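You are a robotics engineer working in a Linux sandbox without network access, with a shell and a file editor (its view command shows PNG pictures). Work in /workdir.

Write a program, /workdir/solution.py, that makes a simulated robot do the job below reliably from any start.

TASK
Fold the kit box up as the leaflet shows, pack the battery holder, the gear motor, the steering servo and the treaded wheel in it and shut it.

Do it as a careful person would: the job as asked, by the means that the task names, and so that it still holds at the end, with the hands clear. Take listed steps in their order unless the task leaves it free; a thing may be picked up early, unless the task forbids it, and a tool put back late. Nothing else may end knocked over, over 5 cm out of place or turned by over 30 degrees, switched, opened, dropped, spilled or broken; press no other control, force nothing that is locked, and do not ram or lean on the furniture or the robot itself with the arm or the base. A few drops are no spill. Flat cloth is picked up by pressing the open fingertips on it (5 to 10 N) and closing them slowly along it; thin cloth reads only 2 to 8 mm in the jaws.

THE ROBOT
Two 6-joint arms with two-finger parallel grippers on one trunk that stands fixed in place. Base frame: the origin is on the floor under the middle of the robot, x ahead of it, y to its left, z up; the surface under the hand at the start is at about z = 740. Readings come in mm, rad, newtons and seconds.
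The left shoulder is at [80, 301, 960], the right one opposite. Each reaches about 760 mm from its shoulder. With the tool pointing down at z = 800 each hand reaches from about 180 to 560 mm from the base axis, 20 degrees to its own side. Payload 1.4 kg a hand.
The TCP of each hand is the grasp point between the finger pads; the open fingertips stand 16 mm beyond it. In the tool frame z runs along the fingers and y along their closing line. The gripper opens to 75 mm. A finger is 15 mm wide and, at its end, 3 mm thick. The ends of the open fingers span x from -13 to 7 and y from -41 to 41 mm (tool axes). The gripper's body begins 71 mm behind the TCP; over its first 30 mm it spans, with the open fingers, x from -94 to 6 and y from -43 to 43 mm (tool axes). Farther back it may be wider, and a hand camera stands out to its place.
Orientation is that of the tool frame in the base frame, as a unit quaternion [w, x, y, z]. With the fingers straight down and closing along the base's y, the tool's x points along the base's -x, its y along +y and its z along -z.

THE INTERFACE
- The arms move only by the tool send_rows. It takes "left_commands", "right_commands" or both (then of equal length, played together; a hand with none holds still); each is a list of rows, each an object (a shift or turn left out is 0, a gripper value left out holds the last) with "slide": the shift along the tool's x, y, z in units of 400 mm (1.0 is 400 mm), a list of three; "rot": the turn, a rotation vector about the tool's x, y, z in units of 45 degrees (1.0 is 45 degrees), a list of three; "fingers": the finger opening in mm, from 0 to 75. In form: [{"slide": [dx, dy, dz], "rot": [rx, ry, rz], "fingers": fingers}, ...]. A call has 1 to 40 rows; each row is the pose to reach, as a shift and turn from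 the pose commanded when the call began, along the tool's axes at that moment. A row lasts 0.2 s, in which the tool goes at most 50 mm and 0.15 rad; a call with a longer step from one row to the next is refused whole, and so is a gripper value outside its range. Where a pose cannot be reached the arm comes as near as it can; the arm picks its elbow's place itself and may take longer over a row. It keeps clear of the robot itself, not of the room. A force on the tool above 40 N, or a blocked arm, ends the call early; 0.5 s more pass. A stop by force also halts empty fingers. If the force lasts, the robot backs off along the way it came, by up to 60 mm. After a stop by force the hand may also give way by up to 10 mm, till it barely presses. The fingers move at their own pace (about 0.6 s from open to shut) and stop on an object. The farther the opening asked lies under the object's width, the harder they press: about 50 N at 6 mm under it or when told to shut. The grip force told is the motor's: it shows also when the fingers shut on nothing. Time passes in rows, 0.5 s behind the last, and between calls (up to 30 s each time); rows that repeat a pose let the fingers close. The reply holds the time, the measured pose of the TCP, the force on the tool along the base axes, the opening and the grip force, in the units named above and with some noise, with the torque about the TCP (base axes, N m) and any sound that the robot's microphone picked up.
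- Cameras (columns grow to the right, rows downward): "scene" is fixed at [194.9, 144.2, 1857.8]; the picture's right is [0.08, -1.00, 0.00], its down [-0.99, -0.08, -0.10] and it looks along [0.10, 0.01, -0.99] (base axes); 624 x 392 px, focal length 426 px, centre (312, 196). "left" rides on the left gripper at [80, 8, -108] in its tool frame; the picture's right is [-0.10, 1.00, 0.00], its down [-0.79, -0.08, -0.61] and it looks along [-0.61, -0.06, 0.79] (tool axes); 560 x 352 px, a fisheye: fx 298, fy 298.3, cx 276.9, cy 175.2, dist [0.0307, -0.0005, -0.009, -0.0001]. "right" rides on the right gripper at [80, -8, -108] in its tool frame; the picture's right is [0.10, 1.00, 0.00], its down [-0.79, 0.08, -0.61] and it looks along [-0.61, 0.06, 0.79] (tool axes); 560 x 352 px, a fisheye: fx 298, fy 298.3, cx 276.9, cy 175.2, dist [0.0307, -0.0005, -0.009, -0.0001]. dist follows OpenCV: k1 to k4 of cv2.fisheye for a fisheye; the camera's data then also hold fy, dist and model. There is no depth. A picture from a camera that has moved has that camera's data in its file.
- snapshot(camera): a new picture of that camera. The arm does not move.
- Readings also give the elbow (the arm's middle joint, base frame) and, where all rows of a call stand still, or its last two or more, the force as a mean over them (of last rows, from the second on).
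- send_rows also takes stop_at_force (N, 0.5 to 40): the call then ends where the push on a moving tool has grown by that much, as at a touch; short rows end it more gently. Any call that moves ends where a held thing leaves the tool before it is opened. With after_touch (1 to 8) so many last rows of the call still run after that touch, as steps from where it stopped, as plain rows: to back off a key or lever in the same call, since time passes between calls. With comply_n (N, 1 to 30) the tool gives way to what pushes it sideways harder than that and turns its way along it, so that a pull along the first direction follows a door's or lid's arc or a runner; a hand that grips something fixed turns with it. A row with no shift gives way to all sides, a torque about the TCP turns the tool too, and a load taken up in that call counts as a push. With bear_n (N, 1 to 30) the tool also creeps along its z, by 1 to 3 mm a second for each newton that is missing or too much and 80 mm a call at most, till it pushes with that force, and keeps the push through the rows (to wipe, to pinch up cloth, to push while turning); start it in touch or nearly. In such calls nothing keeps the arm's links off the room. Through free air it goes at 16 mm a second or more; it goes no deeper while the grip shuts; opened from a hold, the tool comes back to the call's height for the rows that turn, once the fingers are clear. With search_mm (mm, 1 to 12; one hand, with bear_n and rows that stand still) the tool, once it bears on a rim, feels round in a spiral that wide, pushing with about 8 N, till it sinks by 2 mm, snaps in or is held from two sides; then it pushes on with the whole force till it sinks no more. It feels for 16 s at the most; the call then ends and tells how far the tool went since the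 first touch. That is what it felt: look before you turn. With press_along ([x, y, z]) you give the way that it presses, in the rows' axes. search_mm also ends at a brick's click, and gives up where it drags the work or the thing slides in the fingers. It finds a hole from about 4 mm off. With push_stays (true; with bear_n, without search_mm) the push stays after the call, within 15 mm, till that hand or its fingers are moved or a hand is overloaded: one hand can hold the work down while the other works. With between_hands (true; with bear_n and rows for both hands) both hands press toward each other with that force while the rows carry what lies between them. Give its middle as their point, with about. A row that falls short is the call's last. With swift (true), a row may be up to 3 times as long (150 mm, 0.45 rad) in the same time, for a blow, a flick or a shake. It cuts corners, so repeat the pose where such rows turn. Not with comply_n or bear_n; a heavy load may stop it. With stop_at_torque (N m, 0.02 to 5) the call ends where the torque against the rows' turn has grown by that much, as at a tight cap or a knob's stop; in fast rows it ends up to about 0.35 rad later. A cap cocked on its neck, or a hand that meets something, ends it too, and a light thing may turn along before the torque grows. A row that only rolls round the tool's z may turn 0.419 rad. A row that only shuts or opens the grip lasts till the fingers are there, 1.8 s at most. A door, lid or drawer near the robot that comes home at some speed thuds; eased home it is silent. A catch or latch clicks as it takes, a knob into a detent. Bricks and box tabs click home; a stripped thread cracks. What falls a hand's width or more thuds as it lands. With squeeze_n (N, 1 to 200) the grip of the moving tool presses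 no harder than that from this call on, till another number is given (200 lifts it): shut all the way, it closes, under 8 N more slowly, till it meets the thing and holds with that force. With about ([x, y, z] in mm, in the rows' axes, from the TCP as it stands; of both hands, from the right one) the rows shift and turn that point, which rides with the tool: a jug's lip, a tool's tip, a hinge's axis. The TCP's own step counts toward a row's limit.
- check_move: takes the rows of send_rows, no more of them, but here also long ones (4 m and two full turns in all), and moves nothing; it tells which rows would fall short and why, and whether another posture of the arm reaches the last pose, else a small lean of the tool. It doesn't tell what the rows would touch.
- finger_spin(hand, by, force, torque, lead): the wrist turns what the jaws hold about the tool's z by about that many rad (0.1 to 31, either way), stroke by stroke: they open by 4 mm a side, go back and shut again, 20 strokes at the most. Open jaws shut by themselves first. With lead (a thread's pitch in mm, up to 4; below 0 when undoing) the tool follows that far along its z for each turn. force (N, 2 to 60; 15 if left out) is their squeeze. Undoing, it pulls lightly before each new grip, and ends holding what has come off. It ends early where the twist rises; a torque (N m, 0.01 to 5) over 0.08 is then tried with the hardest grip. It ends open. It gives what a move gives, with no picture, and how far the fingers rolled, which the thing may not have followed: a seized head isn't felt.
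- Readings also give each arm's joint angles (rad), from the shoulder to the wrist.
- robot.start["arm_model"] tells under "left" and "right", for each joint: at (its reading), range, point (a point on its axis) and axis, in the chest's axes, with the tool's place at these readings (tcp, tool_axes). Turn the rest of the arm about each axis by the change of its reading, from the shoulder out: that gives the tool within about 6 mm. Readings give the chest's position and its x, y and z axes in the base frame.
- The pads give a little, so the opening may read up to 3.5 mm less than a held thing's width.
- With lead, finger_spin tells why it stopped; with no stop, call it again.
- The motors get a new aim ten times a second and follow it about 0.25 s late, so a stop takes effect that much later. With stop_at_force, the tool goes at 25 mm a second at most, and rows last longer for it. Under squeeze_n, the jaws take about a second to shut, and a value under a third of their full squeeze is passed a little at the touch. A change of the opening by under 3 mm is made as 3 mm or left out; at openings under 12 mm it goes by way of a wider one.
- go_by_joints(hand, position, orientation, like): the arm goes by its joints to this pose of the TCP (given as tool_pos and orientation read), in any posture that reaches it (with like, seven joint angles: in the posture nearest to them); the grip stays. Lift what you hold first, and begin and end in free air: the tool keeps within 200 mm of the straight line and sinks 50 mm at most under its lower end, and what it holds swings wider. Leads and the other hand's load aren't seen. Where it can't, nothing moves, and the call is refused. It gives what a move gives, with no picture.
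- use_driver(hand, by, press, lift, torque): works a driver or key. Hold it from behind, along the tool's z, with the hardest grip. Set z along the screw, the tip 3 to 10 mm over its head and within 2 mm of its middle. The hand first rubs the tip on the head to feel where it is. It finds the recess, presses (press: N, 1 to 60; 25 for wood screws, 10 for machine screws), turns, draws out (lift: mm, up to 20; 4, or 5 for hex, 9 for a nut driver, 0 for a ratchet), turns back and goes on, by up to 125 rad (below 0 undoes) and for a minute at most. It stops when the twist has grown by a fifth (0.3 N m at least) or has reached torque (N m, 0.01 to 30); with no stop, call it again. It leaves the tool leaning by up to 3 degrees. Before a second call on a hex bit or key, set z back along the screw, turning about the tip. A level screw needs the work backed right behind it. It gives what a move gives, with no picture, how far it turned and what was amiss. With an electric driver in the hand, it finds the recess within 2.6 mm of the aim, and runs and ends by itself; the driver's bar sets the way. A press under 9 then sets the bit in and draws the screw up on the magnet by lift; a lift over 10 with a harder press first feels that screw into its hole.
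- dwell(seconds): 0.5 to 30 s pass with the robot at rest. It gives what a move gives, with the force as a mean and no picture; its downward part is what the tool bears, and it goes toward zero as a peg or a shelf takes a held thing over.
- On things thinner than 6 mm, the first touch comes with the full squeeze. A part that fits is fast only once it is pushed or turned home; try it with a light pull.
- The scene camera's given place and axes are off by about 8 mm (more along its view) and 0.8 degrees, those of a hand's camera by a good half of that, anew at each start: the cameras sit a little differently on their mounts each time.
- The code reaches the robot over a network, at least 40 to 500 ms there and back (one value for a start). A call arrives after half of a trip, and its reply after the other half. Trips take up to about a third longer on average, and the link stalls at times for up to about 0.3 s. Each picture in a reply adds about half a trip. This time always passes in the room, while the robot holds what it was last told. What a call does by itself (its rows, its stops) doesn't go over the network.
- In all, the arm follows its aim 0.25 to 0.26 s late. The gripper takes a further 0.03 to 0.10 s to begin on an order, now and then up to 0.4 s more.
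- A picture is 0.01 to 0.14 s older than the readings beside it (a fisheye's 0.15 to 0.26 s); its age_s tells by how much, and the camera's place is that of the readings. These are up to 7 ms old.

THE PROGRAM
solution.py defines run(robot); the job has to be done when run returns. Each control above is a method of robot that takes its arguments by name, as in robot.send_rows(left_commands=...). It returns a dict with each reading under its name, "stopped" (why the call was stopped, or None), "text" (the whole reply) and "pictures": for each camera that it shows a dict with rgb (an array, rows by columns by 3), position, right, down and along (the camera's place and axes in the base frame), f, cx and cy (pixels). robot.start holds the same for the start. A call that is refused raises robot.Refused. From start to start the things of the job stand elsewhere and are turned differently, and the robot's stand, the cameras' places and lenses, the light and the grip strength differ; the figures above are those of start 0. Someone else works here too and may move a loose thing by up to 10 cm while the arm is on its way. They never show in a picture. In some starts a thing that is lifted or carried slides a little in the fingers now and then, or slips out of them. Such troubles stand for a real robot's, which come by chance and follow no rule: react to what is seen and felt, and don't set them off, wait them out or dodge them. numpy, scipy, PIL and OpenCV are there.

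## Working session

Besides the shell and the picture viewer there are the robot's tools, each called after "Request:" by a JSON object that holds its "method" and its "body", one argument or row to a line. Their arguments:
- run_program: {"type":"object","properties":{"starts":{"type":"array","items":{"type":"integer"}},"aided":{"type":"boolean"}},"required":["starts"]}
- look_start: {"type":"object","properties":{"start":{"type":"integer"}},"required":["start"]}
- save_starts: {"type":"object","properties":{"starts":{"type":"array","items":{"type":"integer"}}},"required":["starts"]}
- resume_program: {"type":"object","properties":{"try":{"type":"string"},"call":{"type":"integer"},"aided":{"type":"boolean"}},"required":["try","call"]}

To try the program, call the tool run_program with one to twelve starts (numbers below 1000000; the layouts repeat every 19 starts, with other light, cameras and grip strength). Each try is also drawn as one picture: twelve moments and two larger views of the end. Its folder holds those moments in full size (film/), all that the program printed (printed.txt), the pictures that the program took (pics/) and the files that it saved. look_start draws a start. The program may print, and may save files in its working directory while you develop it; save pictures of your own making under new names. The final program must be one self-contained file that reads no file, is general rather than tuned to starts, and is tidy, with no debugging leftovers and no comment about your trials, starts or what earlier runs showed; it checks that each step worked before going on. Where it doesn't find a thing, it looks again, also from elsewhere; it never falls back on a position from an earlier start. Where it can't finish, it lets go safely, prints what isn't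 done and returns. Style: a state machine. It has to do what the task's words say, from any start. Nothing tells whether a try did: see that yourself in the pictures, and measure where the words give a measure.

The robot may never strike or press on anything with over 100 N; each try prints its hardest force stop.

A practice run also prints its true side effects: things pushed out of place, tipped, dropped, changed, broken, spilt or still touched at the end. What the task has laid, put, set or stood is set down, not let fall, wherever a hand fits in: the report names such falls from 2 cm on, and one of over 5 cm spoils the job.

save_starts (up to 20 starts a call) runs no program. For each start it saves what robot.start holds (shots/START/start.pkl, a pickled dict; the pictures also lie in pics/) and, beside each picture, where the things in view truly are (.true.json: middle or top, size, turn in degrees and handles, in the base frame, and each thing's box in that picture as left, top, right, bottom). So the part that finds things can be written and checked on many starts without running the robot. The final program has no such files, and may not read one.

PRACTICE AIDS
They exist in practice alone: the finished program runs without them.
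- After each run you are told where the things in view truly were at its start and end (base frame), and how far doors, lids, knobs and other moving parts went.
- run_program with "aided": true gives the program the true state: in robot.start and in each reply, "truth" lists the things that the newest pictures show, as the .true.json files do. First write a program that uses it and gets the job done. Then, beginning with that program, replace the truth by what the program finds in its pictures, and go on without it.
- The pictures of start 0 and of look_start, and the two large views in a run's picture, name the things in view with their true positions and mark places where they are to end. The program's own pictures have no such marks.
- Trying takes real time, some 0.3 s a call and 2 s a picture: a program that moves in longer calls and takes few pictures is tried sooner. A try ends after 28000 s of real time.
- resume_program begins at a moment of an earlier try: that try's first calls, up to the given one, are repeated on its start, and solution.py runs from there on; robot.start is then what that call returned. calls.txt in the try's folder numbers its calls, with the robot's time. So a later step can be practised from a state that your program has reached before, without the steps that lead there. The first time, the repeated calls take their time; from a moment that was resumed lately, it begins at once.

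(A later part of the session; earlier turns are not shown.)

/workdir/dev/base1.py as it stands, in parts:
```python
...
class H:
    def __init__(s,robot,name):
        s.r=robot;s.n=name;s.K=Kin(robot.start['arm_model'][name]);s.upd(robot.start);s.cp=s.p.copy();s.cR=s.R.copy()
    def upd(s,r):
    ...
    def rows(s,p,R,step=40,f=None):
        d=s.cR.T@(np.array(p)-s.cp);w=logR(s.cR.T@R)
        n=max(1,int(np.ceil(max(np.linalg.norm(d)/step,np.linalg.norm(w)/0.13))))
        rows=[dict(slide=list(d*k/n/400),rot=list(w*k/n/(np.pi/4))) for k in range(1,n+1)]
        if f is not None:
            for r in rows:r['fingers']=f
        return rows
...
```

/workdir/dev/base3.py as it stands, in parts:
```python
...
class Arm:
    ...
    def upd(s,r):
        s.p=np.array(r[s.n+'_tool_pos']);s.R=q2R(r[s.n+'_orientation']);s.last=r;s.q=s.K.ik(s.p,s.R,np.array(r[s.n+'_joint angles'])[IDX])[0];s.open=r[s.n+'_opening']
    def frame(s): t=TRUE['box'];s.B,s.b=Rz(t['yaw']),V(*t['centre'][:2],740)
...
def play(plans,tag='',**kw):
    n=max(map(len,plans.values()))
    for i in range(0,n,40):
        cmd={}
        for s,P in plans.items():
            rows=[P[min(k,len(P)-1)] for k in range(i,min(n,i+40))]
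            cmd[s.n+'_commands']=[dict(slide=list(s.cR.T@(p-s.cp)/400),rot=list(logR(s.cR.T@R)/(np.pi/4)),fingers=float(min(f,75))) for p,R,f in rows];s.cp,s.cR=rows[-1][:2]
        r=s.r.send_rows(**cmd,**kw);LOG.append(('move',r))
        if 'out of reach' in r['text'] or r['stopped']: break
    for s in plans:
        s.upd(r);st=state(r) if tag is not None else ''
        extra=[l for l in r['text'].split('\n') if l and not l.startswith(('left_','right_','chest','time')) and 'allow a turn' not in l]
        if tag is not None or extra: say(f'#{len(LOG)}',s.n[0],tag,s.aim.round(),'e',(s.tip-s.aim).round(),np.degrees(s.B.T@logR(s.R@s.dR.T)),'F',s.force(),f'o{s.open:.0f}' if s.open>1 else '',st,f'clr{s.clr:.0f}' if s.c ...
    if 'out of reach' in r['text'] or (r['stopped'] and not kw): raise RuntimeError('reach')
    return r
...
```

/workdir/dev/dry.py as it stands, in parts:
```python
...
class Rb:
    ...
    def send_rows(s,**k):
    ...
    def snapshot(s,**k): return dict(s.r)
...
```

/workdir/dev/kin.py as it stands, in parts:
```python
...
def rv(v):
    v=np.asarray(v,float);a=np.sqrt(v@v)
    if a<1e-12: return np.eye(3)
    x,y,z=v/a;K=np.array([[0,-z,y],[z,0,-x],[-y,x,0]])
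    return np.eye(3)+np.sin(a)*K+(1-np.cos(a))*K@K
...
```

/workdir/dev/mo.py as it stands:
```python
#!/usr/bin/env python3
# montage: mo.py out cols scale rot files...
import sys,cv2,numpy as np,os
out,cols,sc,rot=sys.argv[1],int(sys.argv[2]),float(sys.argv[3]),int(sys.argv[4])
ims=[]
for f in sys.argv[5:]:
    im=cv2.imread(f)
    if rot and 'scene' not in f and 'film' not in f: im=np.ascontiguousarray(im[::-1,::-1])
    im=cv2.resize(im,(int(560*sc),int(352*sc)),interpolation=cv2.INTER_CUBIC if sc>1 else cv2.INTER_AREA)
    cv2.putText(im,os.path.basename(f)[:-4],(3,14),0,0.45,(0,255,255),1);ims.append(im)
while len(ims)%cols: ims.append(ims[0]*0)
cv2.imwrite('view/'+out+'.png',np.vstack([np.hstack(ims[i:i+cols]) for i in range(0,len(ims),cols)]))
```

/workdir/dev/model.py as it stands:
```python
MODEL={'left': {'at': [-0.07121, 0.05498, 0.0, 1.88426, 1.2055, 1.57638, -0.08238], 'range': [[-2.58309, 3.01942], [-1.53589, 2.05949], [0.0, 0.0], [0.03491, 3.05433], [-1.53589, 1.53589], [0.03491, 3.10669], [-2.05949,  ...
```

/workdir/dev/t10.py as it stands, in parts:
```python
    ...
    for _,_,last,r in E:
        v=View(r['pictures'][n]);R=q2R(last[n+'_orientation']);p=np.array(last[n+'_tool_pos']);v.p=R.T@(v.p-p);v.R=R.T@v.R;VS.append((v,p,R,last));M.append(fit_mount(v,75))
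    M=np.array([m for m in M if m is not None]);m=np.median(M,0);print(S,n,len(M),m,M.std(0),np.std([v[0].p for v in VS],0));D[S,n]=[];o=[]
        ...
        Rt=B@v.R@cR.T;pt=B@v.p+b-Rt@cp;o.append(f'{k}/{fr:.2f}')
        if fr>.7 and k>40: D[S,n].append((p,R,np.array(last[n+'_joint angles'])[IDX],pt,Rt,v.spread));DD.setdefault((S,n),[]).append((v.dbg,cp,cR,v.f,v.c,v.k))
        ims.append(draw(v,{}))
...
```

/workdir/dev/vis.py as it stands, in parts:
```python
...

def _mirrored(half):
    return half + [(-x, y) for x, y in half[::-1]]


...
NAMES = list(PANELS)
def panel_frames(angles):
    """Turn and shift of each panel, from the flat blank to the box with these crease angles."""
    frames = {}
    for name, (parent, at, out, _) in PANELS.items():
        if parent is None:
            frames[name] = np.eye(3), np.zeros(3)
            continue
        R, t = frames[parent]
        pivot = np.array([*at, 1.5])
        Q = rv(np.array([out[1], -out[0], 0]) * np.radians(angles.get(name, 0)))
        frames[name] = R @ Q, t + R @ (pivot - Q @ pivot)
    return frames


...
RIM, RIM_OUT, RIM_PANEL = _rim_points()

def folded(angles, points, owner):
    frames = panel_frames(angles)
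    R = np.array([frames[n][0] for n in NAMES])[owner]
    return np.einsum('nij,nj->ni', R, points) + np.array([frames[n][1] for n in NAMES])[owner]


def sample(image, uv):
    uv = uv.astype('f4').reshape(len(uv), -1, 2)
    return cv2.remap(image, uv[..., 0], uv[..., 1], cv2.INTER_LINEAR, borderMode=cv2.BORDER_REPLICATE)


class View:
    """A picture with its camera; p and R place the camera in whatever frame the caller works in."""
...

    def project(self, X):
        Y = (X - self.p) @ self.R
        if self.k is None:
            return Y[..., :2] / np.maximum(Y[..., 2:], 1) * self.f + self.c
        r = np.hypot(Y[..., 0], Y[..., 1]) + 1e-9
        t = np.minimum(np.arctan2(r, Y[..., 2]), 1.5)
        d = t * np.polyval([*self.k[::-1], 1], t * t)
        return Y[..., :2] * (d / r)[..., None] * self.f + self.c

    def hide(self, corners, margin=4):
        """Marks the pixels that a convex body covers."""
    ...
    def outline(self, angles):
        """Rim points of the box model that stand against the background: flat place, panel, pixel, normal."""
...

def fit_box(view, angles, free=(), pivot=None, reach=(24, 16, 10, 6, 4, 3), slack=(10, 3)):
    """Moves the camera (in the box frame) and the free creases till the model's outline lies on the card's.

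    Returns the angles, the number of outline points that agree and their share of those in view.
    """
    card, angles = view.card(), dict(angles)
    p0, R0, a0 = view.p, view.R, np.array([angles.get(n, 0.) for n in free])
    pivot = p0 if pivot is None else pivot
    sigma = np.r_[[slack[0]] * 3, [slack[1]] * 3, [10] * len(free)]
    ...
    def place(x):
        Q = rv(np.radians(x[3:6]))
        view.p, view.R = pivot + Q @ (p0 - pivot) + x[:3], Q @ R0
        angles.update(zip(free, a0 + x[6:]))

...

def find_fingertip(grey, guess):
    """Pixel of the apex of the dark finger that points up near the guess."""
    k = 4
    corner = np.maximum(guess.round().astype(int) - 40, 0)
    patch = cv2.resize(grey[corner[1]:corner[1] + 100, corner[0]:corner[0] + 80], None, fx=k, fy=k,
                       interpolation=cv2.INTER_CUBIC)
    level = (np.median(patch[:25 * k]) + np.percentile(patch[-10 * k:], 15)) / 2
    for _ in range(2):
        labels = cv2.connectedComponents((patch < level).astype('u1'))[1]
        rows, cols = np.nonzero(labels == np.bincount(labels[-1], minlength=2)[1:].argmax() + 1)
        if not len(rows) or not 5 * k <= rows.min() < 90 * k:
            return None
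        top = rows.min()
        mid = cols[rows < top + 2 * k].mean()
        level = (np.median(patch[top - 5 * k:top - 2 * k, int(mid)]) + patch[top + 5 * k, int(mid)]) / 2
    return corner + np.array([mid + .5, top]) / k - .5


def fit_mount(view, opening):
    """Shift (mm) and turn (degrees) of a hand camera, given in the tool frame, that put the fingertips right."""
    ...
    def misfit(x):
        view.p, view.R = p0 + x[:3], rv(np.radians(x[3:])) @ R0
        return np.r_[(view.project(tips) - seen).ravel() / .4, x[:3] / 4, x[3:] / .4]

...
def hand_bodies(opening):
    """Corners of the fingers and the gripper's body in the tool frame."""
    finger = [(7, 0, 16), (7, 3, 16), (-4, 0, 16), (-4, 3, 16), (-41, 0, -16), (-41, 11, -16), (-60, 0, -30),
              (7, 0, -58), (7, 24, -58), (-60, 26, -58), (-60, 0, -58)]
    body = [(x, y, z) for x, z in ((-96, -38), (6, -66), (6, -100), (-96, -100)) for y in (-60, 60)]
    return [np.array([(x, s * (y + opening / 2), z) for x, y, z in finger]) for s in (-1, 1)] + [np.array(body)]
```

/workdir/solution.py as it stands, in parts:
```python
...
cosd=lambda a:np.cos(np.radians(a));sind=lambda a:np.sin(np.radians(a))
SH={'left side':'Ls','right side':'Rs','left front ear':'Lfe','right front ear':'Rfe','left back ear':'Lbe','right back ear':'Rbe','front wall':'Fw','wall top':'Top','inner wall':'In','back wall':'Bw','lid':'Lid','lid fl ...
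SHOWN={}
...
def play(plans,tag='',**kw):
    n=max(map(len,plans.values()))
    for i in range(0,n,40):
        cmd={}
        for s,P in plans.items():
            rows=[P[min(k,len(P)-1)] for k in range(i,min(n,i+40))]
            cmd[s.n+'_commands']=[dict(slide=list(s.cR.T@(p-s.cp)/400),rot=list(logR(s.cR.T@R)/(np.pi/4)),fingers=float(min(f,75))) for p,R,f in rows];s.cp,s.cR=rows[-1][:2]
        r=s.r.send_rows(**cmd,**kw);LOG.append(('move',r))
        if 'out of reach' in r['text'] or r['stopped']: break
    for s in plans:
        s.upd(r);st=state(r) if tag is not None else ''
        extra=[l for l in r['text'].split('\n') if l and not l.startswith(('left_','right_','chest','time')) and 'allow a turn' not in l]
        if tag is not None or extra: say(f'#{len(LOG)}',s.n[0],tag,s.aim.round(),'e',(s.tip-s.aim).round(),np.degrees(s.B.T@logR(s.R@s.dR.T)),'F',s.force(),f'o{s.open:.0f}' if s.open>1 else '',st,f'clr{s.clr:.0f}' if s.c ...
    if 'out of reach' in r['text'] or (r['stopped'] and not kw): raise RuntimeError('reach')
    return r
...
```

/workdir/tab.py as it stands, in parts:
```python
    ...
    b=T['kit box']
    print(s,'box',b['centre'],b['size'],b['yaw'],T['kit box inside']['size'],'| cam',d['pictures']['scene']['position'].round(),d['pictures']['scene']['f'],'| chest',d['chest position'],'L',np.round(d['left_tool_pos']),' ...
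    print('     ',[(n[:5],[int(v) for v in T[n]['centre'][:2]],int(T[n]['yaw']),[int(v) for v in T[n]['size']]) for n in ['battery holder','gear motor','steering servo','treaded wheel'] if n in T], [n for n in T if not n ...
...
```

```bash
mkdir -p /workdir/src && cd /workdir && cat > src/10_geom.py <<'E'
"""Folds a mailer box from its flat blank, packs four parts in it and shuts it.

The arms work in the box's frame: its origin is the middle of the box's floor on the table, y runs toward
the lid and x away from the robot. Lengths are in mm, forces in N and crease angles in degrees.
"""
from collections import namedtuple

import cv2
import numpy as np
from scipy.optimize import least_squares
from scipy.spatial.transform import Rotation

X, Y, UP = np.eye(3)
DOWN = np.diag([-1., 1., -1.])
NOTHING = np.zeros(3)


class Trouble(Exception):
    """A step did not work out."""


class NoWay(Trouble):
    """A planned move is out of reach or would meet something; none of it has been sent."""


def vec(*values):
    return np.array(values, float)


def sind(angle):
    return np.sin(np.radians(angle))


def cosd(angle):
    return np.cos(np.radians(angle))


def atand(y, x):
    return np.degrees(np.arctan2(y, x))


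def norm(v):
    return np.linalg.norm(v, axis=-1)


def rot(turn):
    """Matrix of a rotation vector that is given in degrees."""
    angle = np.sqrt(np.dot(turn, turn))
    if angle < 1e-10:
        return np.eye(3)
    x, y, z = np.asarray(turn) / angle
    K = np.array([[0, -z, y], [z, 0, -x], [-y, x, 0]])
    return np.eye(3) + sind(angle) * K + (1 - cosd(angle)) * K @ K


def unrot(R):
    return np.degrees(Rotation.from_matrix(R).as_rotvec())


def nearest_rotation(columns):
    u, _, v = np.linalg.svd(np.array(columns, float).T)
    return u @ v


def steps(start, end, size):
    """Evenly spaced values after start, up to and including end."""
    return np.linspace(start, end, int(abs(end - start) / size) + 2)[1:]


E
python3 - <<'E'
s=open('/workdir/dev/vis.py').read()
a=s.index('def _mirrored');b=s.index('def sample')
m=s[a:b].replace("rv(np.array([out[1], -out[0], 0]) * np.radians(angles.get(name, 0)))","rot(vec(out[1], -out[0], 0) * angles.get(name, 0))")
open('/workdir/src/20_model.py','w').write("# ---------------------------------------------------------------- the box\n\n"+m.replace("def folded(angles, points, owner)","def folded(angles, points=RIM, owner=RIM_PANEL)")+'''def sprung_back(angle):
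    """Where a crease comes to rest after it has been bent this far."""
    return max(0., .57 * (angle - 12.5))


class Box:
    """What is known of the box: its place, its crease angles and how sure these are."""

    def __init__(self):
        self.origin, self.yaw, self.mirror = vec(0, 0, 740), 0., 1
        self.angles = dict.fromkeys(NAMES[1:], 0.)
        self.doubt = {}

    @property
    def axes(self):
        """A box whose lid lies to the right has a mirrored frame, so the same moves serve with the arms swapped."""
        return rot(UP * self.yaw) * [self.mirror, 1, 1]

    def to_world(self, points):
        return points @ self.axes.T + self.origin

    def from_world(self, points):
        return (points - self.origin) @ self.axes

    def expect(self, angles, doubt=8.):
        self.angles.update(angles)
        self.doubt.update(dict.fromkeys(angles, doubt))


''')
v=s[b:]
v=v.replace("rv(np.radians(x[3:6]))","rot(x[3:6])").replace("rv(np.radians(x[3:]))","rot(x[3:])")
v=v.replace('''    def project(self, X):
        Y = (X - self.p) @ self.R
        if self.k is None:
            return Y[..., :2] / np.maximum(Y[..., 2:], 1) * self.f + self.c
        r = np.hypot(Y[..., 0], Y[..., 1]) + 1e-9
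        t = np.minimum(np.arctan2(r, Y[..., 2]), 1.5)
        d = t * np.polyval([*self.k[::-1], 1], t * t)
        return Y[..., :2] * (d / r)[..., None] * self.f + self.c
''','''    def project(self, points):
        ray = (points - self.p) @ self.R
        if self.k is None:
            return ray[..., :2] / np.maximum(ray[..., 2:], 1) * self.f + self.c
        r = norm(ray[..., :2]) + 1e-9
        t = np.minimum(np.arctan2(r, ray[..., 2]), 1.5)
        d = t * np.polyval([*self.k[::-1], 1], t * t)
        return ray[..., :2] * (d / r)[..., None] * self.f + self.c
''')
a=v.index('def fit_box');b=v.index('def find_fingertip')
v=v[:a]+'''Fit = namedtuple('Fit', 'p R angles doubt agreeing share mismatch')


def fit_box(view, card, angles, doubt, pivot, slack, reach):
    """Moves the camera (in the box frame) and the doubted creases till the model's outline lies on the card's."""
    angles, free = dict(angles), list(doubt)
    p0, R0, a0 = view.p, view.R, np.array([angles[n] for n in free])
    sigma = np.r_[[slack[0]] * 3, [slack[1]] * 3, list(doubt.values())]
    x = np.zeros(len(sigma))

    def place(x):
        Q = rot(x[3:6])
        view.p, view.R = pivot + Q @ (p0 - pivot) + x[:3], Q @ R0
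        angles.update(zip(free, a0 + x[6:]))

    def misfit(x):
        place(x)
        return ((view.project(folded(angles, flat, owner)) - target) * normal).sum(1)

    for width in [w for w in (40, 32, 24, 16, 10, 6, 4, 3) if w <= reach]:
        flat, owner, uv, normal, mask = view.outline(angles)
        if len(uv) < 15:
            return Fit(p0, R0, angles, doubt, 0, 0., np.inf)
        offsets = np.arange(-width, width + .1, .5)
        line = uv[:, None] + normal[:, None] * offsets[:, None]
        gap = normal[:, None] * (1 + width / 12)
        drop = (sample(card, line - gap) - sample(card, line + gap)) * (1 - sample(view.hidden, line))
        best = (drop - np.abs(offsets) * .2 / width).argmax(1)
        near = np.maximum(drop - .15, 1e-6) * (np.abs(offsets - offsets[best, None]) <= 2)
        target = uv + normal * ((near * offsets).sum(1) / near.sum(1))[:, None]
        found = drop.max(1) > .3
        e = misfit(x)
        J = np.array([(misfit(x + d * .05) - e) / .05 for d in np.eye(len(x))]).T
        dx = np.zeros(len(x))
        for scale in (1, .5, .3, .2, .2):
            w = found / (1 + ((e + J @ dx) / (width * scale)) ** 2) / max(1.5, width * scale) ** 2
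            spread = np.linalg.inv(J.T * w @ J + np.diag(sigma ** -2.))
            dx = -spread @ (J.T * w @ e + x / sigma ** 2)
        x = x + dx
    good = found & (np.abs(misfit(x)) < 1.5)
    mismatch = np.count_nonzero(((card > .5) != mask) & (view.hidden == 0))
    doubt = dict(zip(free, np.maximum(np.sqrt(np.diag(spread))[6:], 2)))
    return Fit(view.p, view.R, angles, doubt, int(good.sum()), good.mean(), mismatch)


'''+v[b:]
open('/workdir/src/30_vision.py','w').write("# ---------------------------------------------------------------- seeing\n\n"+v.rstrip()+"\n\n\n")
E
cat > src/40_arm.py <<'E'
# ---------------------------------------------------------------- moving

JOINTS = [0, 1, 3, 4, 5, 6]
STIFFNESS = vec(80, 80, 80, 10, 10, 10) * 1000      # N mm per rad
FRICTION_LAG = np.radians([.25, .75, .45, .3, .4, .3])
FINGERTIPS = vec(1, 0, 16)
OPEN = 75
# Balls round the hand (x, y, z, radius in the tool frame); the wrist and the forearm add four more.
HAND_BALLS = np.array([[0, 0, 0, 10], [-10, 0, -39, 25], [-70, 30, -88, 22], [-70, -30, -88, 22], [-10, 28, -90, 22],
                       [-10, -28, -90, 22], [95, 0, -112, 22], [37, 0, -111, 12], [-46, 0, -132, 35.]])
RADII = np.r_[HAND_BALLS[:, 3], 48, 59, 35, 35]

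Row = namedtuple('Row', 'aim lag command load fingers')


class Chain:
    """Kinematics of one arm."""

    def __init__(self, model, chest):
        self.home, self.limits = np.array(model['at'])[JOINTS], np.array(model['range'])[JOINTS]
        self.points, axes = np.array(model['point'])[JOINTS] + chest, np.array(model['axis'])[JOINTS]
        self.axes = axes / norm(axes)[:, None]
        self.tcp, self.tool = np.array(model['tcp']) + chest, nearest_rotation(model['tool_axes'])

    def forward(self, q):
        """Place and axes of the tool, then a point and the axis of each joint."""
        R, t, points, axes = np.eye(3), np.zeros(3), [], []
        for point, axis, angle in zip(self.points, self.axes, np.degrees(q - self.home)):
            points.append(R @ point + t)
            axes.append(R @ axis)
            Q = rot(axis * angle)
            t, R = t + R @ (point - Q @ point), R @ Q
        return R @ self.tcp + t, R @ self.tool, np.array(points), np.array(axes)

    def jacobian(self, q, point=None):
        p, _, points, axes = self.forward(q)
        return np.vstack([np.cross(axes, (p if point is None else point) - points).T, axes.T])

    def margin(self, q):
        return min((q - self.limits[:, 0]).min(), (self.limits[:, 1] - q).min())

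    def inverse(self, p, R, q):
        scale = np.repeat([1 / 200, 1], 3)
        for _ in range(40):
            p1, R1, points, axes = self.forward(q)
            miss = np.r_[p - p1, np.radians(unrot(R @ R1.T))] * scale
            if miss @ miss < 1e-8:
                return q
            J = np.vstack([np.cross(axes, p1 - points).T, axes.T]) * scale[:, None]
            dq = np.linalg.solve(J.T @ J + 1e-4 * np.eye(6), J.T @ miss)
            q = q + dq * min(1, .4 / np.abs(dq).max())
        raise NoWay('a pose is out of reach')


class Arm:
    """Plans rows for one soft arm. They lead the aim by the joints' friction and by the load that is wanted."""

    def __init__(self, rig, name, start):
        self.rig, self.box, self.name = rig, rig.box, name
        self.chain = Chain(start['arm_model'][name], np.array(start['chest position']))
        self.joint_error, self.shift, self.twist = np.zeros(6), np.zeros(3), np.eye(3)
        self.read(start)
        self.commanded = self.reading
        self.sent = Row(self.q, np.zeros(6), self.q, np.zeros(6), OPEN)
        self.rows = []
        self.trim = np.zeros(6)
        self.point = FINGERTIPS
        view, (p, R) = View(start['pictures'][name]), self.reading
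        self.mount = R.T @ (view.p - p), R.T @ view.R
        self.mount_fits = []

    def read(self, reply):
        w, x, y, z = reply[self.name + '_orientation']
        self.reading = np.array(reply[self.name + '_tool_pos']), Rotation.from_quat([x, y, z, w]).as_matrix()
        self.q = self.chain.inverse(*self.reading, np.array(reply[self.name + '_joint angles'])[JOINTS])
        self.opening = reply[self.name + '_opening']

    @property
    def other(self):
        return next(arm for arm in self.rig.arms if arm is not self)

    @property
    def last(self):
        return self.rows[-1] if self.rows else self.sent

    def world_pose(self, q):
        """Where the tool truly is at these joint readings."""
        p, R = self.chain.forward(q + self.joint_error)[:2]
        return p + self.shift, self.twist @ R

    def pose(self, q=None):
        """The working point and the tool's axes in the box frame, as measured or at the given joint readings."""
        p, R = self.world_pose(self.q if q is None else q)
        turn = self.box.axes.T @ R * [1, self.box.mirror, 1]
        return self.box.from_world(p) + turn @ self.point, turn

    @property
    def tip(self):
        return self.pose()[0]

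    @property
    def aim(self):
        return self.pose(self.last.aim)[0]

    def solve(self, tip, turn, near=None):
        """Joint readings that bring the working point to a pose in the box frame."""
        p = self.box.to_world(tip - turn @ self.point) - self.shift
        R = self.twist.T @ self.box.axes @ turn * [1, self.box.mirror, 1]
        if near is None:
            bearing = np.arctan2(*(p - self.chain.points[0])[1::-1])
            roll = (bearing - np.arctan2(-R[1, 0], -R[0, 0]) + np.pi) % (2 * np.pi) - np.pi
            near = vec(bearing, .6, 1.5, 1., 1.57, roll)
        q = self.chain.inverse(p, R, near + self.joint_error) - self.joint_error
        if self.chain.margin(q) < .02:
            raise NoWay('a pose is beyond the joints of the %s arm' % self.name)
        return q

    def balls(self, q):
        p, R, joints, _ = self.chain.forward(q)
        forearm = [joints[3] + (joints[2] - joints[3]) * share for share in (0, .25, .5)]
        return np.vstack([p + HAND_BALLS[:, :3] @ R.T, joints[4], *forearm])

    def clearance(self, q):
        """Room between this arm and the rest of the robot: the other arm and the plate that both stand on."""
        mine, theirs = self.balls(q), self.other.balls(self.other.last.aim)
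        plate = np.hypot(np.maximum(mine[:, 0] - 152, 0), np.maximum(abs(mine[:, 2] - 900) - 12, 0)) - RADII
        return min((norm(mine[:, None] - theirs) - RADII[:, None] - RADII).min(), plate[:10].min())

    def add(self, aim, load, fingers):
        """Queues one row, or as many as the limits of a row ask for."""
        last = self.last
        if self.clearance(aim) < min(0, self.clearance(last.aim)):
            raise NoWay('the %s arm would meet the robot' % self.name)
        p, R = self.chain.forward(aim)[:2]
        lag = np.clip(last.lag + (aim - last.aim) * 4, -FRICTION_LAG, FRICTION_LAG)
        give = load @ self.chain.jacobian(aim, p + R @ (self.point * [1, self.box.mirror, 1])) / STIFFNESS
        command = np.clip(aim + lag + give + self.trim, self.chain.limits[:, 0] + .01, self.chain.limits[:, 1] - .01)
        (p0, R0), (p1, R1) = self.chain.forward(last.command)[:2], self.chain.forward(command)[:2]
        count = int(max(norm(p1 - p0) / 45, norm(unrot(R1 @ R0.T)) / 7.7)) + 1
        for share in np.arange(1, count + 1) / count:
            self.rows.append(Row(aim, lag, last.command + (command - last.command) * share, load, fingers))

    def to(self, tip=None, turn=None, push=NOTHING, torque=NOTHING, fingers=None, step=30):
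        """Queues a straight move, during which the load on the working point changes to the one given."""
        first = self.last
        tip0, turn0 = self.pose(first.aim)
        shift = NOTHING if tip is None else tip - tip0
        swing = NOTHING if turn is None else unrot(turn @ turn0.T)
        load = np.r_[self.box.axes @ push, self.box.axes @ torque * self.box.mirror] - first.load
        spread = 0 if fingers is None else fingers - first.fingers
        count = max(norm(shift) / step, norm(shift) / 42 + norm(swing) / 6.3 + norm(load / [4, 4, 13, 1e3, 1e3, 1e3]))
        count = max(1, int(np.ceil(count - 1e-3)))
        for share in np.arange(1, count + 1) / count:
            aim = self.solve(tip0 + shift * share, rot(swing * share) @ turn0, self.last.aim)
            self.add(aim, first.load + load * share, first.fingers + spread * share)
        return self

    def by(self, shift, **how):
        return self.to(self.aim + shift, **how)

    def wait(self, rows, fingers=None):
        self.rows += [self.last if fingers is None else self.last._replace(fingers=fingers)] * rows
        return self

    def go(self, **options):
        return self.rig.play(**options)

    def sweep(self, goal, fingers):
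        """Queues a move by the joints, which has to stay clear of the table and the box."""
        start = self.last.aim
        card = self.box.to_world(folded(self.box.angles))
        for share in steps(0, 1, min(1, 32 / (norm(self.balls(goal) - self.balls(start)).max() + 1))):
            q = start + (goal - start) * share
            p, R = self.world_pose(q)
            tips = p + np.array([FINGERTIPS + side * Y * fingers / 2 for side in (-1, 1)]) @ R.T
            balls, radii = np.vstack([self.balls(q), tips]), np.r_[RADII, 5, 5]
            if (norm(balls[:, None] - card).min(1) - radii).min() < 12 or tips[:, 2].min() < self.box.origin[2] + 35:
                raise NoWay('the %s hand would brush the box' % self.name)
            self.add(q, np.zeros(6), fingers)

    def travel(self, tip, turn, fingers=None, above=70):
        """Queues the way to a pose: up, across and down, as low as is free."""
        fingers = self.last.fingers if fingers is None else fingers
        start, kept = self.aim, list(self.rows)
        self.trim = np.zeros(6)
        for height in range(above, 280, 35):
            try:
                if start[2] < height:
                    self.to(vec(*start[:2], height))
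                self.sweep(self.solve(vec(*tip[:2], max(height, tip[2])), turn), fingers)
                return self.to(tip)
            except NoWay as why:
                self.rows, failure = list(kept), why
        raise failure

    def settle(self, within=1.2):
        """Plays the queue, then takes out what friction has left between the aim and the measured place."""
        self.go()
        for _ in range(3):
            if norm(self.tip - self.aim) < within:
                break
            self.trim = self.trim + np.clip(self.last.aim - self.q, -.03, .03) * .8
            self.to().go()
        return self


class Rig:
    """The robot with its cameras. A Kalman filter tracks the box's place and the hidden errors of both arms."""

    def __init__(self, robot):
        self.robot, self.box = robot, Box()
        self.arms = [Arm(self, name, robot.start) for name in ('left', 'right')]
        self.errors = np.zeros((2, 9))
        self.spread = np.diag(np.r_[15, 15, 1.5, 2, [.7, 1, 1.5, 3, 1.5, 1.5, 6, 6, 4] * 2] ** 2.)

    def play(self, **options):
        """Sends the queued rows of both arms together."""
        reply = None
        while any(arm.rows for arm in self.arms):
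            count = min(40, max(len(arm.rows) for arm in self.arms))
            call, ends = {}, []
            for arm in (arm for arm in self.arms if arm.rows):
                rows, arm.rows = (arm.rows + [arm.last] * count)[:count], arm.rows[count:]
                (p0, R0), poses = arm.commanded, [arm.chain.forward(row.command)[:2] for row in rows]
                call[arm.name + '_commands'] = [
                    dict(slide=(R0.T @ (p - p0) / 400).tolist(), rot=(unrot(R0.T @ R) / 45).tolist(),
                         fingers=float(np.clip(row.fingers, 0, OPEN))) for row, (p, R) in zip(rows, poses)]
                ends.append((arm, rows[-1], poses[-1]))
            reply = self.robot.send_rows(**call, **options)
            for arm, arm.sent, arm.commanded in ends:
                arm.read(reply)
            if reply['stopped'] or 'out of reach' in reply['text'] or 'would meet' in reply['text']:
                raise Trouble('a move was cut short')
        return reply

    def hand_view(self, arm):
        """A new picture from a hand, placed in the box frame, with both arms masked."""
        arm.wait(1).go()
        view = View(self.robot.snapshot(camera=arm.name)['pictures'][arm.name])
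        view.p, view.R = arm.mount
        if arm.opening > OPEN - 2 and len(arm.mount_fits) < 9:
            fix = fit_mount(view, OPEN)
            arm.mount_fits += [] if fix is None else [fix]
        fix = np.median(arm.mount_fits or [np.zeros(6)], 0)
        view.p, view.R = view.mount = view.p + fix[:3], rot(fix[3:]) @ view.R
        for body in hand_bodies(arm.opening):
            view.hide(body)
        p, R = arm.world_pose(arm.q)
        view.p, view.R = p + R @ view.p, R @ view.R
        p, R = arm.other.world_pose(arm.other.q)
        for body in hand_bodies(arm.other.opening):
            view.hide(p + body @ R.T, 8)
        for centre, radius in zip(arm.other.balls(arm.other.q)[6:], RADII[6:]):
            view.hide(centre + np.vstack([np.eye(3), -np.eye(3)]) * radius * 1.3, 8)
        view.p, view.R = self.box.from_world(view.p), self.box.axes.T @ view.R
        return view

    def stirred(self, shift=6., turn=2.):
        """Notes that the box may have been pushed by about this much."""
        self.spread[[0, 1, 3], [0, 1, 3]] += vec(shift, shift, turn) ** 2

    def look(self, arm, *guesses):
        """Measures the box from a hand. Guesses are other crease angles that it may have."""
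        view = self.hand_view(arm)
        box, card, p0, R0, pivot = self.box, view.card(), view.p, view.R, arm.tip

        def attempt(guess, shift=NOTHING, turn=0., reach=24):
            view.p, view.R = rot(UP * turn) @ (p0 - pivot) + pivot + shift, rot(UP * turn) @ R0
            return fit_box(view, card, {**box.angles, **guess}, box.doubt, pivot + shift, (10, 3), reach)

        fits = [attempt(guess) for guess in ({}, *guesses)]
        if min(fits, key=lambda f: f.mismatch).share < .75:
            fits += [attempt(guess, shift * 25, turn, 40) for guess in ({}, *guesses) for shift, turn in
                     ((NOTHING, 0), (X, 0), (-X, 0), (Y, 0), (-Y, 0), (NOTHING, 12), (NOTHING, -12))]
        fit = min(fits, key=lambda f: f.mismatch)
        self.seen = view, fit
        if fit.share < .5 or fit.agreeing < 25:
            raise Trouble('the box does not look as it should')
        box.angles, box.doubt = fit.angles, fit.doubt
        R = box.axes @ fit.R @ view.mount[1].T
        self.learn(arm, box.to_world(fit.p) - R @ view.mount[0], R)
        view.p, view.R = fit.p, fit.R
        return view

    def learn(self, arm, seen_p, seen_R):
        """Shares out the gap between the seen and the expected tool pose; the rest stays with the arm for now."""
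        box, index = self.box, self.arms.index(arm)
        in_box = box.from_world(seen_p), box.axes.T @ seen_R
        usual = np.radians(arm.chain.jacobian(vec(-.6 * np.sign(arm.chain.points[0, 1]), .8, 1.6, .75, 1.57, 0))[:3])

        def apply(errors):
            arm.joint_error, arm.shift, arm.twist = np.radians(errors[:6]), errors[6:] - usual @ errors[:6], np.eye(3)
            return arm.world_pose(arm.q)

        p, R = apply(self.errors[index])
        J, H = arm.chain.jacobian(arm.q), np.zeros((6, 22))
        H[:3, :3], H[:, 3] = -np.eye(3), -np.r_[np.radians(np.cross(UP, p - box.origin)), UP]
        H[:, 4 + 9 * index:13 + 9 * index] = np.block([[np.radians(J[:3]) - usual, np.eye(3)], [J[3:], 0 * np.eye(3)]])
        gain = self.spread @ H.T @ np.linalg.inv(H @ self.spread @ H.T + np.diag(np.repeat([3., .8], 3) ** 2))
        change = gain @ np.r_[seen_p - p, unrot(seen_R @ R.T)]
        self.spread = self.spread - gain @ H @ self.spread
        box.origin, box.yaw = box.origin + change[:3], box.yaw + change[3]
        self.errors += change[4:].reshape(2, 9)
        p, R = apply(self.errors[index])
        arm.shift, arm.twist = arm.shift + box.to_world(in_box[0]) - p, box.axes @ in_box[1] @ R.T


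E
python3 - <<'E'
import pickle,numpy as np
G={};exec(''.join(open('/workdir/src/'+f).read() for f in('10_geom.py','20_model.py','30_vision.py','40_arm.py')),G);globals().update(G)
class R: start=pickle.load(open('/workdir/shots/3/start.pkl','rb'))
rig=Rig(R);np.set_printoptions(precision=2,suppress=True)
for a in rig.arms:
    print(a.chain.limits.T)
    for yaw in(0,90,-90):
        try: print(a.name,yaw,a.solve(vec(370,0,0),rot(UP*yaw)@DOWN))
        except NoWay as e: print(a.name,yaw,e)
E
grep -h -i "reach\|meet" runs/*/out.txt | cut -c1-400 | grep -v Error | head -4
```

```text
[[-2.58 -1.54  0.03 -1.54  0.03 -2.06]
 [ 3.02  2.06  3.05  1.54  3.11  2.06]]
left 0 [0.7  0.98 1.29 0.87 1.57 0.7 ]
left 90 a pose is beyond the joints of the left arm
left -90 [ 0.84  0.97  1.3   0.87  1.57 -0.73]
[[-2.58 -1.54  0.03 -1.54  0.03 -2.06]
 [ 3.02  2.06  3.05  1.54  3.11  2.06]]
right 0 [0.7  0.98 1.29 0.87 1.57 0.7 ]
right 90 [ 0.84  0.97  1.3   0.87  1.57 -0.73]
right -90 a pose is beyond the joints of the right arm
l  [268. -95. 820.] err [ -5.  102.3  89.6] F [10.9  0.7 29.1] o20 box[419, -112, 741] y1 t0   ['left hand out of reach, approached as far as the arm can: row 7 (row 7: the arm would meet the other arm; short by 10.0 mm and 0.07 rad)']
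l (12, 3) [276. -94. 748.] err [-20.   93.1 161.7] F [ 12.    0.1 -40.9] o20 box[419, -112, 741] y1 t0   ['left hand out of reach, approached as far as the arm can: row 1 (row 1: the arm would meet the other arm; short by 6.0 mm and 0.07 rad)']
l (50, 3) [275. -85. 748.] err [-0.9 -0.4 22.7] F [ 1.3 -5.2  8.1] o20 box[419, -112, 741] y1 t0   ["left hand out of reach, approached as far as the arm can: row 4 (row 4: the arm would meet the robot's body; short by 2.0 mm and 0.122 rad)"]
l 8 [282. -84. 751.] err [ 1.5  0.9 -5.6] F [ 7.7 -0.1  0.8] o41 box[419, -112, 741] y1 t0 Ls=1  ['left hand out of reach, approached as far as the arm can: row 4 (row 4: the arm would meet the other arm; short by 4.0 mm and 0.0 rad)']
```

```bash
cd /workdir && python3 - <<'E'
p='src/40_arm.py';s=open(p).read()
s=s.replace("near = vec(bearing, .6, 1.5, 1., 1.57, roll)","near = np.r_[bearing * self.chain.axes[0, 2], USUAL_POSTURE[1:5], roll * self.chain.axes[0, 2]]")
s=s.replace("vec(-.6 * np.sign(arm.chain.points[0, 1]), .8, 1.6, .75, 1.57, 0)","USUAL_POSTURE")
s=s.replace("FINGERTIPS = vec","USUAL_POSTURE = vec(.6, .8, 1.6, .75, 1.57, 0)\nFINGERTIPS = vec")
open(p,'w').write(s)
E
cat > src/50_fold.py <<'E'
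# ---------------------------------------------------------------- creasing

def facing(yaw):
    """Tool axes with the fingers down; at 0 they close along y and the camera is on the robot's side."""
    return rot(UP * yaw) @ DOWN


class Crease:
    """A panel that hinges on card which lies on the table. Several close creases may share its angle."""

    def __init__(self, box, names, at, out, length, yaw):
        self.box, self.names, self.length, self.turn = box, names, length, facing(yaw)
        self.hinge, self.out, self.axis = vec(*at, 1.5), out, np.cross(out, UP)

    @property
    def angle(self):
        return sum(self.box.angles[name] for name in self.names)

    def shared(self, angle):
        return dict.fromkeys(self.names, angle / len(self.names))

    def ray(self, angle):
        return self.out * cosd(angle) + UP * sind(angle)

    def edge(self, angle, radius=None):
        """A point of the panel's outer face."""
        return self.hinge + (radius or self.length) * self.ray(angle) + 1.5 * self.ray(angle - 90)


class Pinch:
    """Bends a panel with one hand: one finger stands on the card and holds it down, the other draws the edge in."""

    PRESS, MAX_TILT, LAST_PINCHED = 22, 40, 135

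    def __init__(self, arm, crease, depth):
        self.arm, self.crease, self.wanted_depth = arm, crease, depth
        self.lay_out()

    def lay_out(self):
        crease = self.crease
        self.start = max(crease.angle, 0)
        edge = crease.edge(self.start)
        self.depth = min(self.wanted_depth, edge[2] - min(3, edge[2] / 3))
        self.first_tilt = np.degrees(np.arcsin((edge[2] - self.depth - 3) / OPEN))
        closing, along = crease.ray(self.first_tilt), crease.ray(self.first_tilt - 90)
        self.foot = (edge + along * self.depth - closing * (OPEN - 5)) * [1, 1, 0] + 3 * UP

    def shape(self, angle):
        """Tilt and opening of the hand when the panel stands at this angle."""
        crease = self.crease
        span = crease.edge(angle) - self.foot
        tilt = min(atand(span[2], span @ crease.out) - np.degrees(np.arcsin(min(1, self.depth / norm(span)))),
                   self.MAX_TILT)
        normal = crease.ray(max(tilt, angle - 90))
        return tilt, span @ normal / (crease.ray(tilt) @ normal)

    def pose(self, tilt, opening, lift=0):
        crease = self.crease
        return self.foot + crease.ray(tilt) * opening / 2 + UP * lift, rot(crease.axis * tilt) @ crease.turn

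    def stand(self, tilt, opening, bending=0., **how):
        """Queues a move with the hand's weight on the standing finger."""
        torque = self.crease.axis * (self.PRESS * opening / 2 * cosd(tilt) + bending)
        return self.arm.to(*self.pose(tilt, opening), push=-self.PRESS * UP, torque=torque, **how)

    def hover(self):
        return self.pose(self.first_tilt, OPEN, self.depth + 18)

    def grip(self, squeeze):
        arm = self.arm
        arm.to(*self.hover()).to(*self.pose(self.first_tilt, OPEN, 8), step=12).settle()
        arm.by(-8 * UP, step=4).to(push=-self.PRESS * UP)
        if self.depth > 3:
            self.stand(self.first_tilt, OPEN)
        arm.go()
        arm.anchor()
        arm.wait(3, fingers=OPEN - 18).go(squeeze_n=squeeze)

    def bend(self, end, squeeze):
        arm, crease = self.arm, self.crease
        for angle in steps(self.start, min(end, self.LAST_PINCHED), 7):
            tilt, opening = self.shape(angle)
            self.stand(tilt, opening, 400 * min(1, (angle - self.start) / 12), fingers=opening - 5)
        arm.go(squeeze_n=squeeze)
        if end > self.LAST_PINCHED:
            radius = norm(self.foot + crease.ray(tilt) * opening - crease.hinge)
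            path = list(steps(self.LAST_PINCHED, end, 10))
            for angle in path + path[::-1]:
                lean = np.interp(angle, [self.LAST_PINCHED, 180], [tilt - 6, -4])
                push = self.PRESS * (crease.out * max(0, 160 - angle) / 110 - UP)
                arm_of_push = crease.ray(lean) * opening / 2
                arm.to(crease.edge(angle, radius) - arm_of_push, rot(crease.axis * lean) @ crease.turn, push,
                       np.cross(arm_of_push, push))
                if angle == end:
                    arm.go()
            self.stand(tilt, opening)
        self.stand(tilt, OPEN, fingers=OPEN, step=5).go(squeeze_n=200)
        arm.to().by(crease.ray(tilt + 90) * (self.depth + 25), step=15).go()


def crease_in_stages(rig, arm, crease, stages):
    box = rig.box
    arm.point = FINGERTIPS
    for depth, end, squeeze in stages:
        pinch = Pinch(arm, crease, depth)
        before = crease.angle
        arm.travel(*pinch.hover(), fingers=OPEN)
        for _ in range(2):
            arm.to(*pinch.hover())
            rig.look(arm)
            pinch.lay_out()
            if norm(arm.tip - pinch.hover()[0]) < 10:
                break
        pinch.grip(squeeze)
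        pinch.bend(end, squeeze)
        box.expect(crease.shared(sprung_back(end / len(crease.names)) * len(crease.names)))
        rig.stirred()


E
python3 - <<'E'
p='/workdir/src/40_arm.py';s=open(p).read()
s=s.replace('''    def settle(self''','''    def anchor(self):
        """Takes the fingers to be at their aim: under load the joint readings drift though the fingertips stay."""
        (p, R), (p1, R1) = self.world_pose(self.q), self.world_pose(self.sent.aim)
        self.shift, self.twist = self.shift + p1 - p, R1 @ R.T @ self.twist
        self.sent = self.sent._replace(aim=self.q)

    def settle(self''')
open(p,'w').write(s)
E
cat > dev/log.py <<'E'

# ======== DEV ONLY
import pickle, sys, traceback, base64, zlib, io
np.set_printoptions(suppress=True, precision=1, linewidth=170)
OUT = open('out.txt', 'w'); TRUE = {}; SHOWN = {}; DEV = dict(n=0, look=0)
def say(*a): print(*a, file=OUT, flush=True)
def ints(v): return ','.join('%.0f' % x for x in np.ravel(v)).replace('-0,', '0,')
TN = {'left side': 'side-', 'right side': 'side+', 'left front ear': 'front ear-', 'right front ear': 'front ear+', 'left back ear': 'back ear-', 'right back ear': 'back ear+', 'front wall': 'front', 'wall top': 'top', 'inner wall': 'inner', 'back wall': 'back', 'lid': 'lid', 'lid flap': 'flap', 'left lid wing': 'wing-', 'right lid wing': 'wing+'}
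def short(n): return n.replace('front ear', 'fe').replace('back ear', 'be').replace('side', 's').replace('wing', 'w')
def note_truth(r):
    T = r.get('truth', [])
    for t in T:
        if t['name'] == 'kit box': TRUE['box'] = np.array([*t['centre'], t['yaw'], t['tilt']])
    for t in T:
        if 'now' in t:
            n = TN[t['name'][8:]]
            if abs(TRUE.get('box', [0] * 4)[3]) > 90: n = n.translate(str.maketrans('+-', '-+'))
            TRUE[n] = np.array([t['now']])
        elif not t['name'].startswith('kit'): TRUE[t['name'].split()[1]] = np.array([*t['centre'], t['yaw'], t['tilt']])
def changes():
    o = []
    for k, v in TRUE.items():
        if np.abs(v - SHOWN.get(k, 0)).max() > 1.6: SHOWN[k] = v; o.append(short(k) + '=' + ints(v))
    return ' '.join(sorted(o))
def caller():
    f = sys._getframe(2)
    while f.f_code.co_name in ('go', 'play', 'hand_view', 'look', 'dlook', 'dplay', 'settle'): f = f.f_back
    return f.f_code.co_name
class Proxy:
    def __init__(s, r): s.r = r; s.start = r.start; s.Refused = r.Refused; note_truth(r.start)
    def __getattr__(s, n):
        def f(**k):
            r = getattr(s.r, n)(**k); DEV['n'] += 1; note_truth(r); DEV['reply'] = r
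            if n != 'snapshot':
                extra = [l for l in r['text'].split('\n') if l and not l.startswith(('left_', 'right_', 'chest', 'time')) and 'allow a turn' not in l]
                if extra or r.get('stopped'): say('   !', n, r.get('stopped') or '', str(extra)[:230])
            return r
        return f
_play, _look = Rig.play, Rig.look
def dplay(rig, **k):
    arms = [a for a in rig.arms if a.rows]
    try: return _play(rig, **k)
    finally:
        c = changes()
        for a in arms:
            tip, R = a.pose(); t0, R0 = a.pose(a.sent.aim); p, Q = a.chain.forward(a.q)[:2]
            J = a.chain.jacobian(a.q, p + Q @ a.point)[:3].T / STIFFNESS[:, None]
            F = rig.box.axes.T @ np.linalg.lstsq(J / FRICTION_LAG[:, None], (a.sent.command - a.q - a.sent.lag - a.trim) / FRICTION_LAG, rcond=None)[0]
            say('%s%d' % ('*' if c else '#', DEV['n']), a.name[0], caller(), ints(t0), 'e' + ints(tip - t0), 'r' + ints(unrot(R @ R0.T)), 'F' + ints(F), 'o%.0f' % a.opening, c); c = ''
def overlay(view, fit, tag):
    im = view.rgb[..., ::-1].copy(); im[view.hidden > 0, 0] = 110; view.p, view.R = fit.p, fit.R
    for u in view.project(folded(fit.angles, RIM + UP * 1.5)): cv2.circle(im, tuple(np.clip(u * 8, -1e4, 1e4).astype(int).tolist()), 4, (0, 255, 0), -1, shift=3)
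    if view.k is not None: im = np.ascontiguousarray(im[::-1, ::-1])
    cv2.imwrite('look%03d%s.png' % (DEV['n'], tag), im)
def dlook(rig, arm, *g, **k):
    arm.go(); t0, R0 = arm.pose(); rig.seen = None; big = [n for n, d in rig.box.doubt.items() if d > 4]
    try: return _look(rig, arm, *g, **k)
    finally:
        if rig.seen:
            view, fit = rig.seen; rig.seen = None; overlay(view, fit, arm.name[0]); t, R = arm.pose(); b = rig.box
            say('L%d' % DEV['n'], arm.name[0], caller(), '%d/%.2f/%.0f' % (fit.agreeing, fit.share, fit.mismatch), 'd' + ints(t - t0), 'r' + ints(unrot(R @ R0.T)), 'boxerr' + ints(np.r_[b.origin[:2], b.yaw] - TRUE['box'][[0, 1, 3]]) if 'box' in TRUE else 'box' + ints([*b.origin[:2], b.yaw]),
                *['%s %.0f~%.0f(%s)' % (short(n), fit.angles[n], d, ints(TRUE.get(n, []))) for n, d in fit.doubt.items() if n in big or abs(fit.angles[n] - TRUE.get(n, fit.angles[n])) > 4])
Rig.play, Rig.look = dplay, dlook
class Pk(pickle.Pickler):
    def persistent_id(s, o):
        if isinstance(o, Proxy): return 'robot'
        if isinstance(o, type) and globals().get(o.__name__) is o and o is not Rotation: return o.__name__
class Upk(pickle.Unpickler):
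    def persistent_load(s, i): return DEV['robot'] if i == 'robot' else globals()[i]
def checkpoint(obj, tag):
    f = io.BytesIO(); Pk(f).dump((obj, DEV['n'], dict(SHOWN), dict(TRUE))); open('cp_%03d.txt' % DEV['n'], 'w').write(base64.b64encode(zlib.compress(f.getvalue())).decode()); say('== CP', DEV['n'], tag)
def run(robot):
    DEV['robot'] = robot = Proxy(robot); obj = None
    if RESUME:
        obj, DEV['n'], s, t = Upk(io.BytesIO(zlib.decompress(base64.b64decode(RESUME)))).load(); SHOWN.update(s); TRUE.update({**t, **TRUE})
    else: changes()
    try: main(robot, obj)
    except Exception: say('\n'.join(l for l in traceback.format_exc().split('\n') if '^^' not in l and 'File' not in l)[-500:])
E
cat > dev/e2.py <<'E'
def main(robot, rig):
    if rig is None:
        rig = Rig(robot); rig.box.origin[:2] = TRUE['box'][:2] + [8, -8]; rig.box.yaw = TRUE['box'][3] + 1
    L, R = rig.arms; box = rig.box
    L.travel(box.from_world(vec(260, 380, 920)), facing(0)).go()
    for s, n in ((1, 'side+'),):
        crease_in_stages(rig, R, Crease(box, [n], (86.5 * s, -20), X * s, 48.5, 90), [(3, 56, 12), (17, 110, 14), (22, 180, 18)])
    R.travel(vec(0, -30, 80), facing(90)); rig.look(R)
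    checkpoint(rig, 'end')
E
cat > b.sh <<'E'
# b.sh [run cp]: dev build
cd /workdir; cat src/*.py dev/log.py dev/e2.py > solution.py
if [ -n "$1" ]; then echo "RESUME = '$(cat runs/$1*/cp_$(printf %03d $2).txt)'" >> solution.py; else echo "RESUME = None" >> solution.py; fi
E
cat > o.sh <<'E'
# o.sh [grep-pattern] [run]
cd /workdir; D=$(ls -d runs/${2}* | tail -1); grep -E "${1:-.}" $D/out.txt
E
cat > p.sh <<'E'
# p.sh cols scale names... (of last run)
cd /workdir; D=$(ls -d runs/$RUN* | tail -1); c=$1; s=$2; shift; shift; dev/mo.py b $c $s 0 $(for n in "$@"; do ls $D/$n*.png; done)
E
cat > dev/dry.py <<'E'
# dry run of solution.py with an ideal robot and no vision: finds reach/clash errors without the simulator
import sys,pickle,os,numpy as np,json
from scipy.spatial.transform import Rotation
os.makedirs('/tmp/dry',exist_ok=True);S=sys.argv[1];st=pickle.load(open(f'/workdir/shots/{int(S)%19}/start.pkl','rb'))
st['truth']=json.load(open(f'/workdir/shots/{int(S)%19}/pics/000_scene.true.json'))['things']
src=open('/workdir/solution.py').read();os.chdir('/tmp/dry');G={'__name__':'sol'};exec(compile(src,'solution.py','exec'),G)
N=[0,0,0]
def play(rig,**k):
    N[0]+=1;N[1]+=max(len(a.rows) for a in rig.arms)
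    for a in rig.arms:
        if a.rows: a.sent=a.rows[-1];a.rows=[];a.q=a.sent.aim;a.opening=max(0,a.sent.fingers)
    return dict(text='click',stopped=None)
def look(rig,arm,*g,**k): N[2]+=1;rig.play()
G['Rig'].play=play;G['Rig'].look=look;G['DRY']=True
class Rb:
    start=st;Refused=ValueError
    def snapshot(s,**k): return st
G['run'](Rb());print(''.join(l for l in open('out.txt') if not l.startswith('=='))[-700:] or 'dry ok','calls,rows,looks',N)
E
sh b.sh; time python3 dev/dry.py 3
```

```text
dry ok calls,rows,looks [25, 187, 4]
real	0m0.729s
user	0m0.883s
sys	0m0.048s
```

Request:
{"method": "run_program", "body": {
  "starts": [3],
  "aided": true
}}

```text
start 3: the program ran to its end; ended at 83 s after 45 calls; force stops 0; side effects: none; picture: runs/025_start3/film.png
truly, at the start (base frame, mm): kit box middle [357.0, -132.0, 741.0], turned -9.0 degrees; battery holder middle [438.0, -417.0, 749.0], turned 53.0 degrees; kit box inside top [357.0, -130.0, 743.0], turned -9.0 degrees; gear motor middle [441.0, 262.0, 749.0], turned -70.0 degrees; steering servo middle [284.0, 199.0, 749.0], turned -140.0 degrees; treaded wheel middle [612.0, -343.0, 749.0], turned 178.0 degrees; kit box left lid wing middle [291.0, 91.0, 741.0], turned to 0.0 degrees (shut 90.0, open 0.0); kit box left back ear middle [265.0, -11.0, 741.0], turned to 0.0 degrees (shut 90.0, open 0.0); kit box lid middle [390.0, 72.0, 741.0], turned to 0.0 degrees (shut 90.0, open 0.0); kit box back wall middle [374.0, -27.0, 741.0], turned to -0.0 degrees (shut 90.0, open 0.0); kit box lid flap middle [405.0, 167.0, 741.0], turned to 0.0 degrees (shut 90.0, open 0.0); kit box left side middle [248.0, -114.0, 741.0], turned to 0.0 degrees (shut 90.0, open 0.0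); kit box right lid wing middle [489.0, 59.0, 741.0], turned to 0.0 degrees (shut 90.0, open 0.0); kit box right back ear middle [483.0, -45.0, 741.0], turned to 0.0 degrees (shut 90.0, open 0.0); kit box right side middle [466.0, -149.0, 741.0], turned to 0.0 degrees (shut 90.0, open 0.0); kit box left front ear middle [231.0, -220.0, 741.0], turned to -0.0 degrees (shut 90.0, open 0.0)
truly, at the end (base frame, mm): kit box middle [330.0, -121.0, 742.0], turned -10.0 degrees; battery holder middle [438.0, -417.0, 749.0], turned 53.0 degrees; kit box inside top [331.0, -119.0, 743.0], turned -10.0 degrees; gear motor middle [441.0, 262.0, 749.0], turned -70.0 degrees; steering servo middle [284.0, 199.0, 749.0], turned -140.0 degrees; treaded wheel middle [612.0, -343.0, 749.0], turned 178.0 degrees; kit box front wall middle [312.0, -225.0, 742.0], turned to 0.2 degrees (shut 90.0, open 0.0); kit box right side middle [437.0, -139.0, 752.0], turned to 25.1 degrees (shut 90.0, open 0.0); kit box right front ear middle [419.0, -245.0, 752.0], turned to 0.0 degrees (shut 90.0, open 0.0); kit box wall top middle [308.0, -252.0, 742.0], turned to -0.0 degrees (shut 90.0, open 0.0); kit box inner wall middle [303.0, -279.0, 742.0], turned to -0.0 degrees (shut 90.0, open 0.0); kit box left side middle [221.0, -102.0, 742.0], turned to 0.0 degrees (shut 90.0, open 0.0); kit box back wall middle [348.0, -17.0, 742.0], turned to 0.0 degrees (shut 90.0, open 0.0); kit box left front ear middle [203.0, -208.0, 742.0], turned to 0.0 degrees (shut 90.0, open 0.0); kit box right back ear middle [455.0, -36.0, 752.0], turned to 0.0 degrees (shut 90.0, open 0.0); kit box left back ear middle [239.0, 1.0, 742.0], turned to 0.3 degrees (shut 90.0, open 0.0)
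truly, parts that move: kit box left lid wing turns from 90 (shut) to 0 (open) degrees: 0 at the start, 0 to 0 on the way, 0 at the end; kit box left back ear turns from 90 (shut) to 0 (open) degrees: 0 at the start, 0 to 0.3 on the way, 0.3 at the end; kit box lid turns from 90 (shut) to 0 (open) degrees: 0 at the start, 0 to 0 on the way, 0 at the end; kit box back wall turns from 90 (shut) to 0 (open) degrees: -0 at the start, -0 to 0.1 on the way, 0 at the end; kit box lid flap turns from 90 (shut) to 0 (open) degrees: 0 at the start, 0 to 0 on the way, 0 at the end; kit box left side turns from 90 (shut) to 0 (open) degrees: 0 at the start, 0 to 0 on the way, 0 at the end; kit box right lid wing turns from 90 (shut) to 0 (open) degrees: 0 at the start, 0 to 0.1 on the way, 0.1 at the end; kit box right back ear turns from 90 (shut) to 0 (open) degrees: 0 at the start, 0 to 0 on the way, 0 at the end
```

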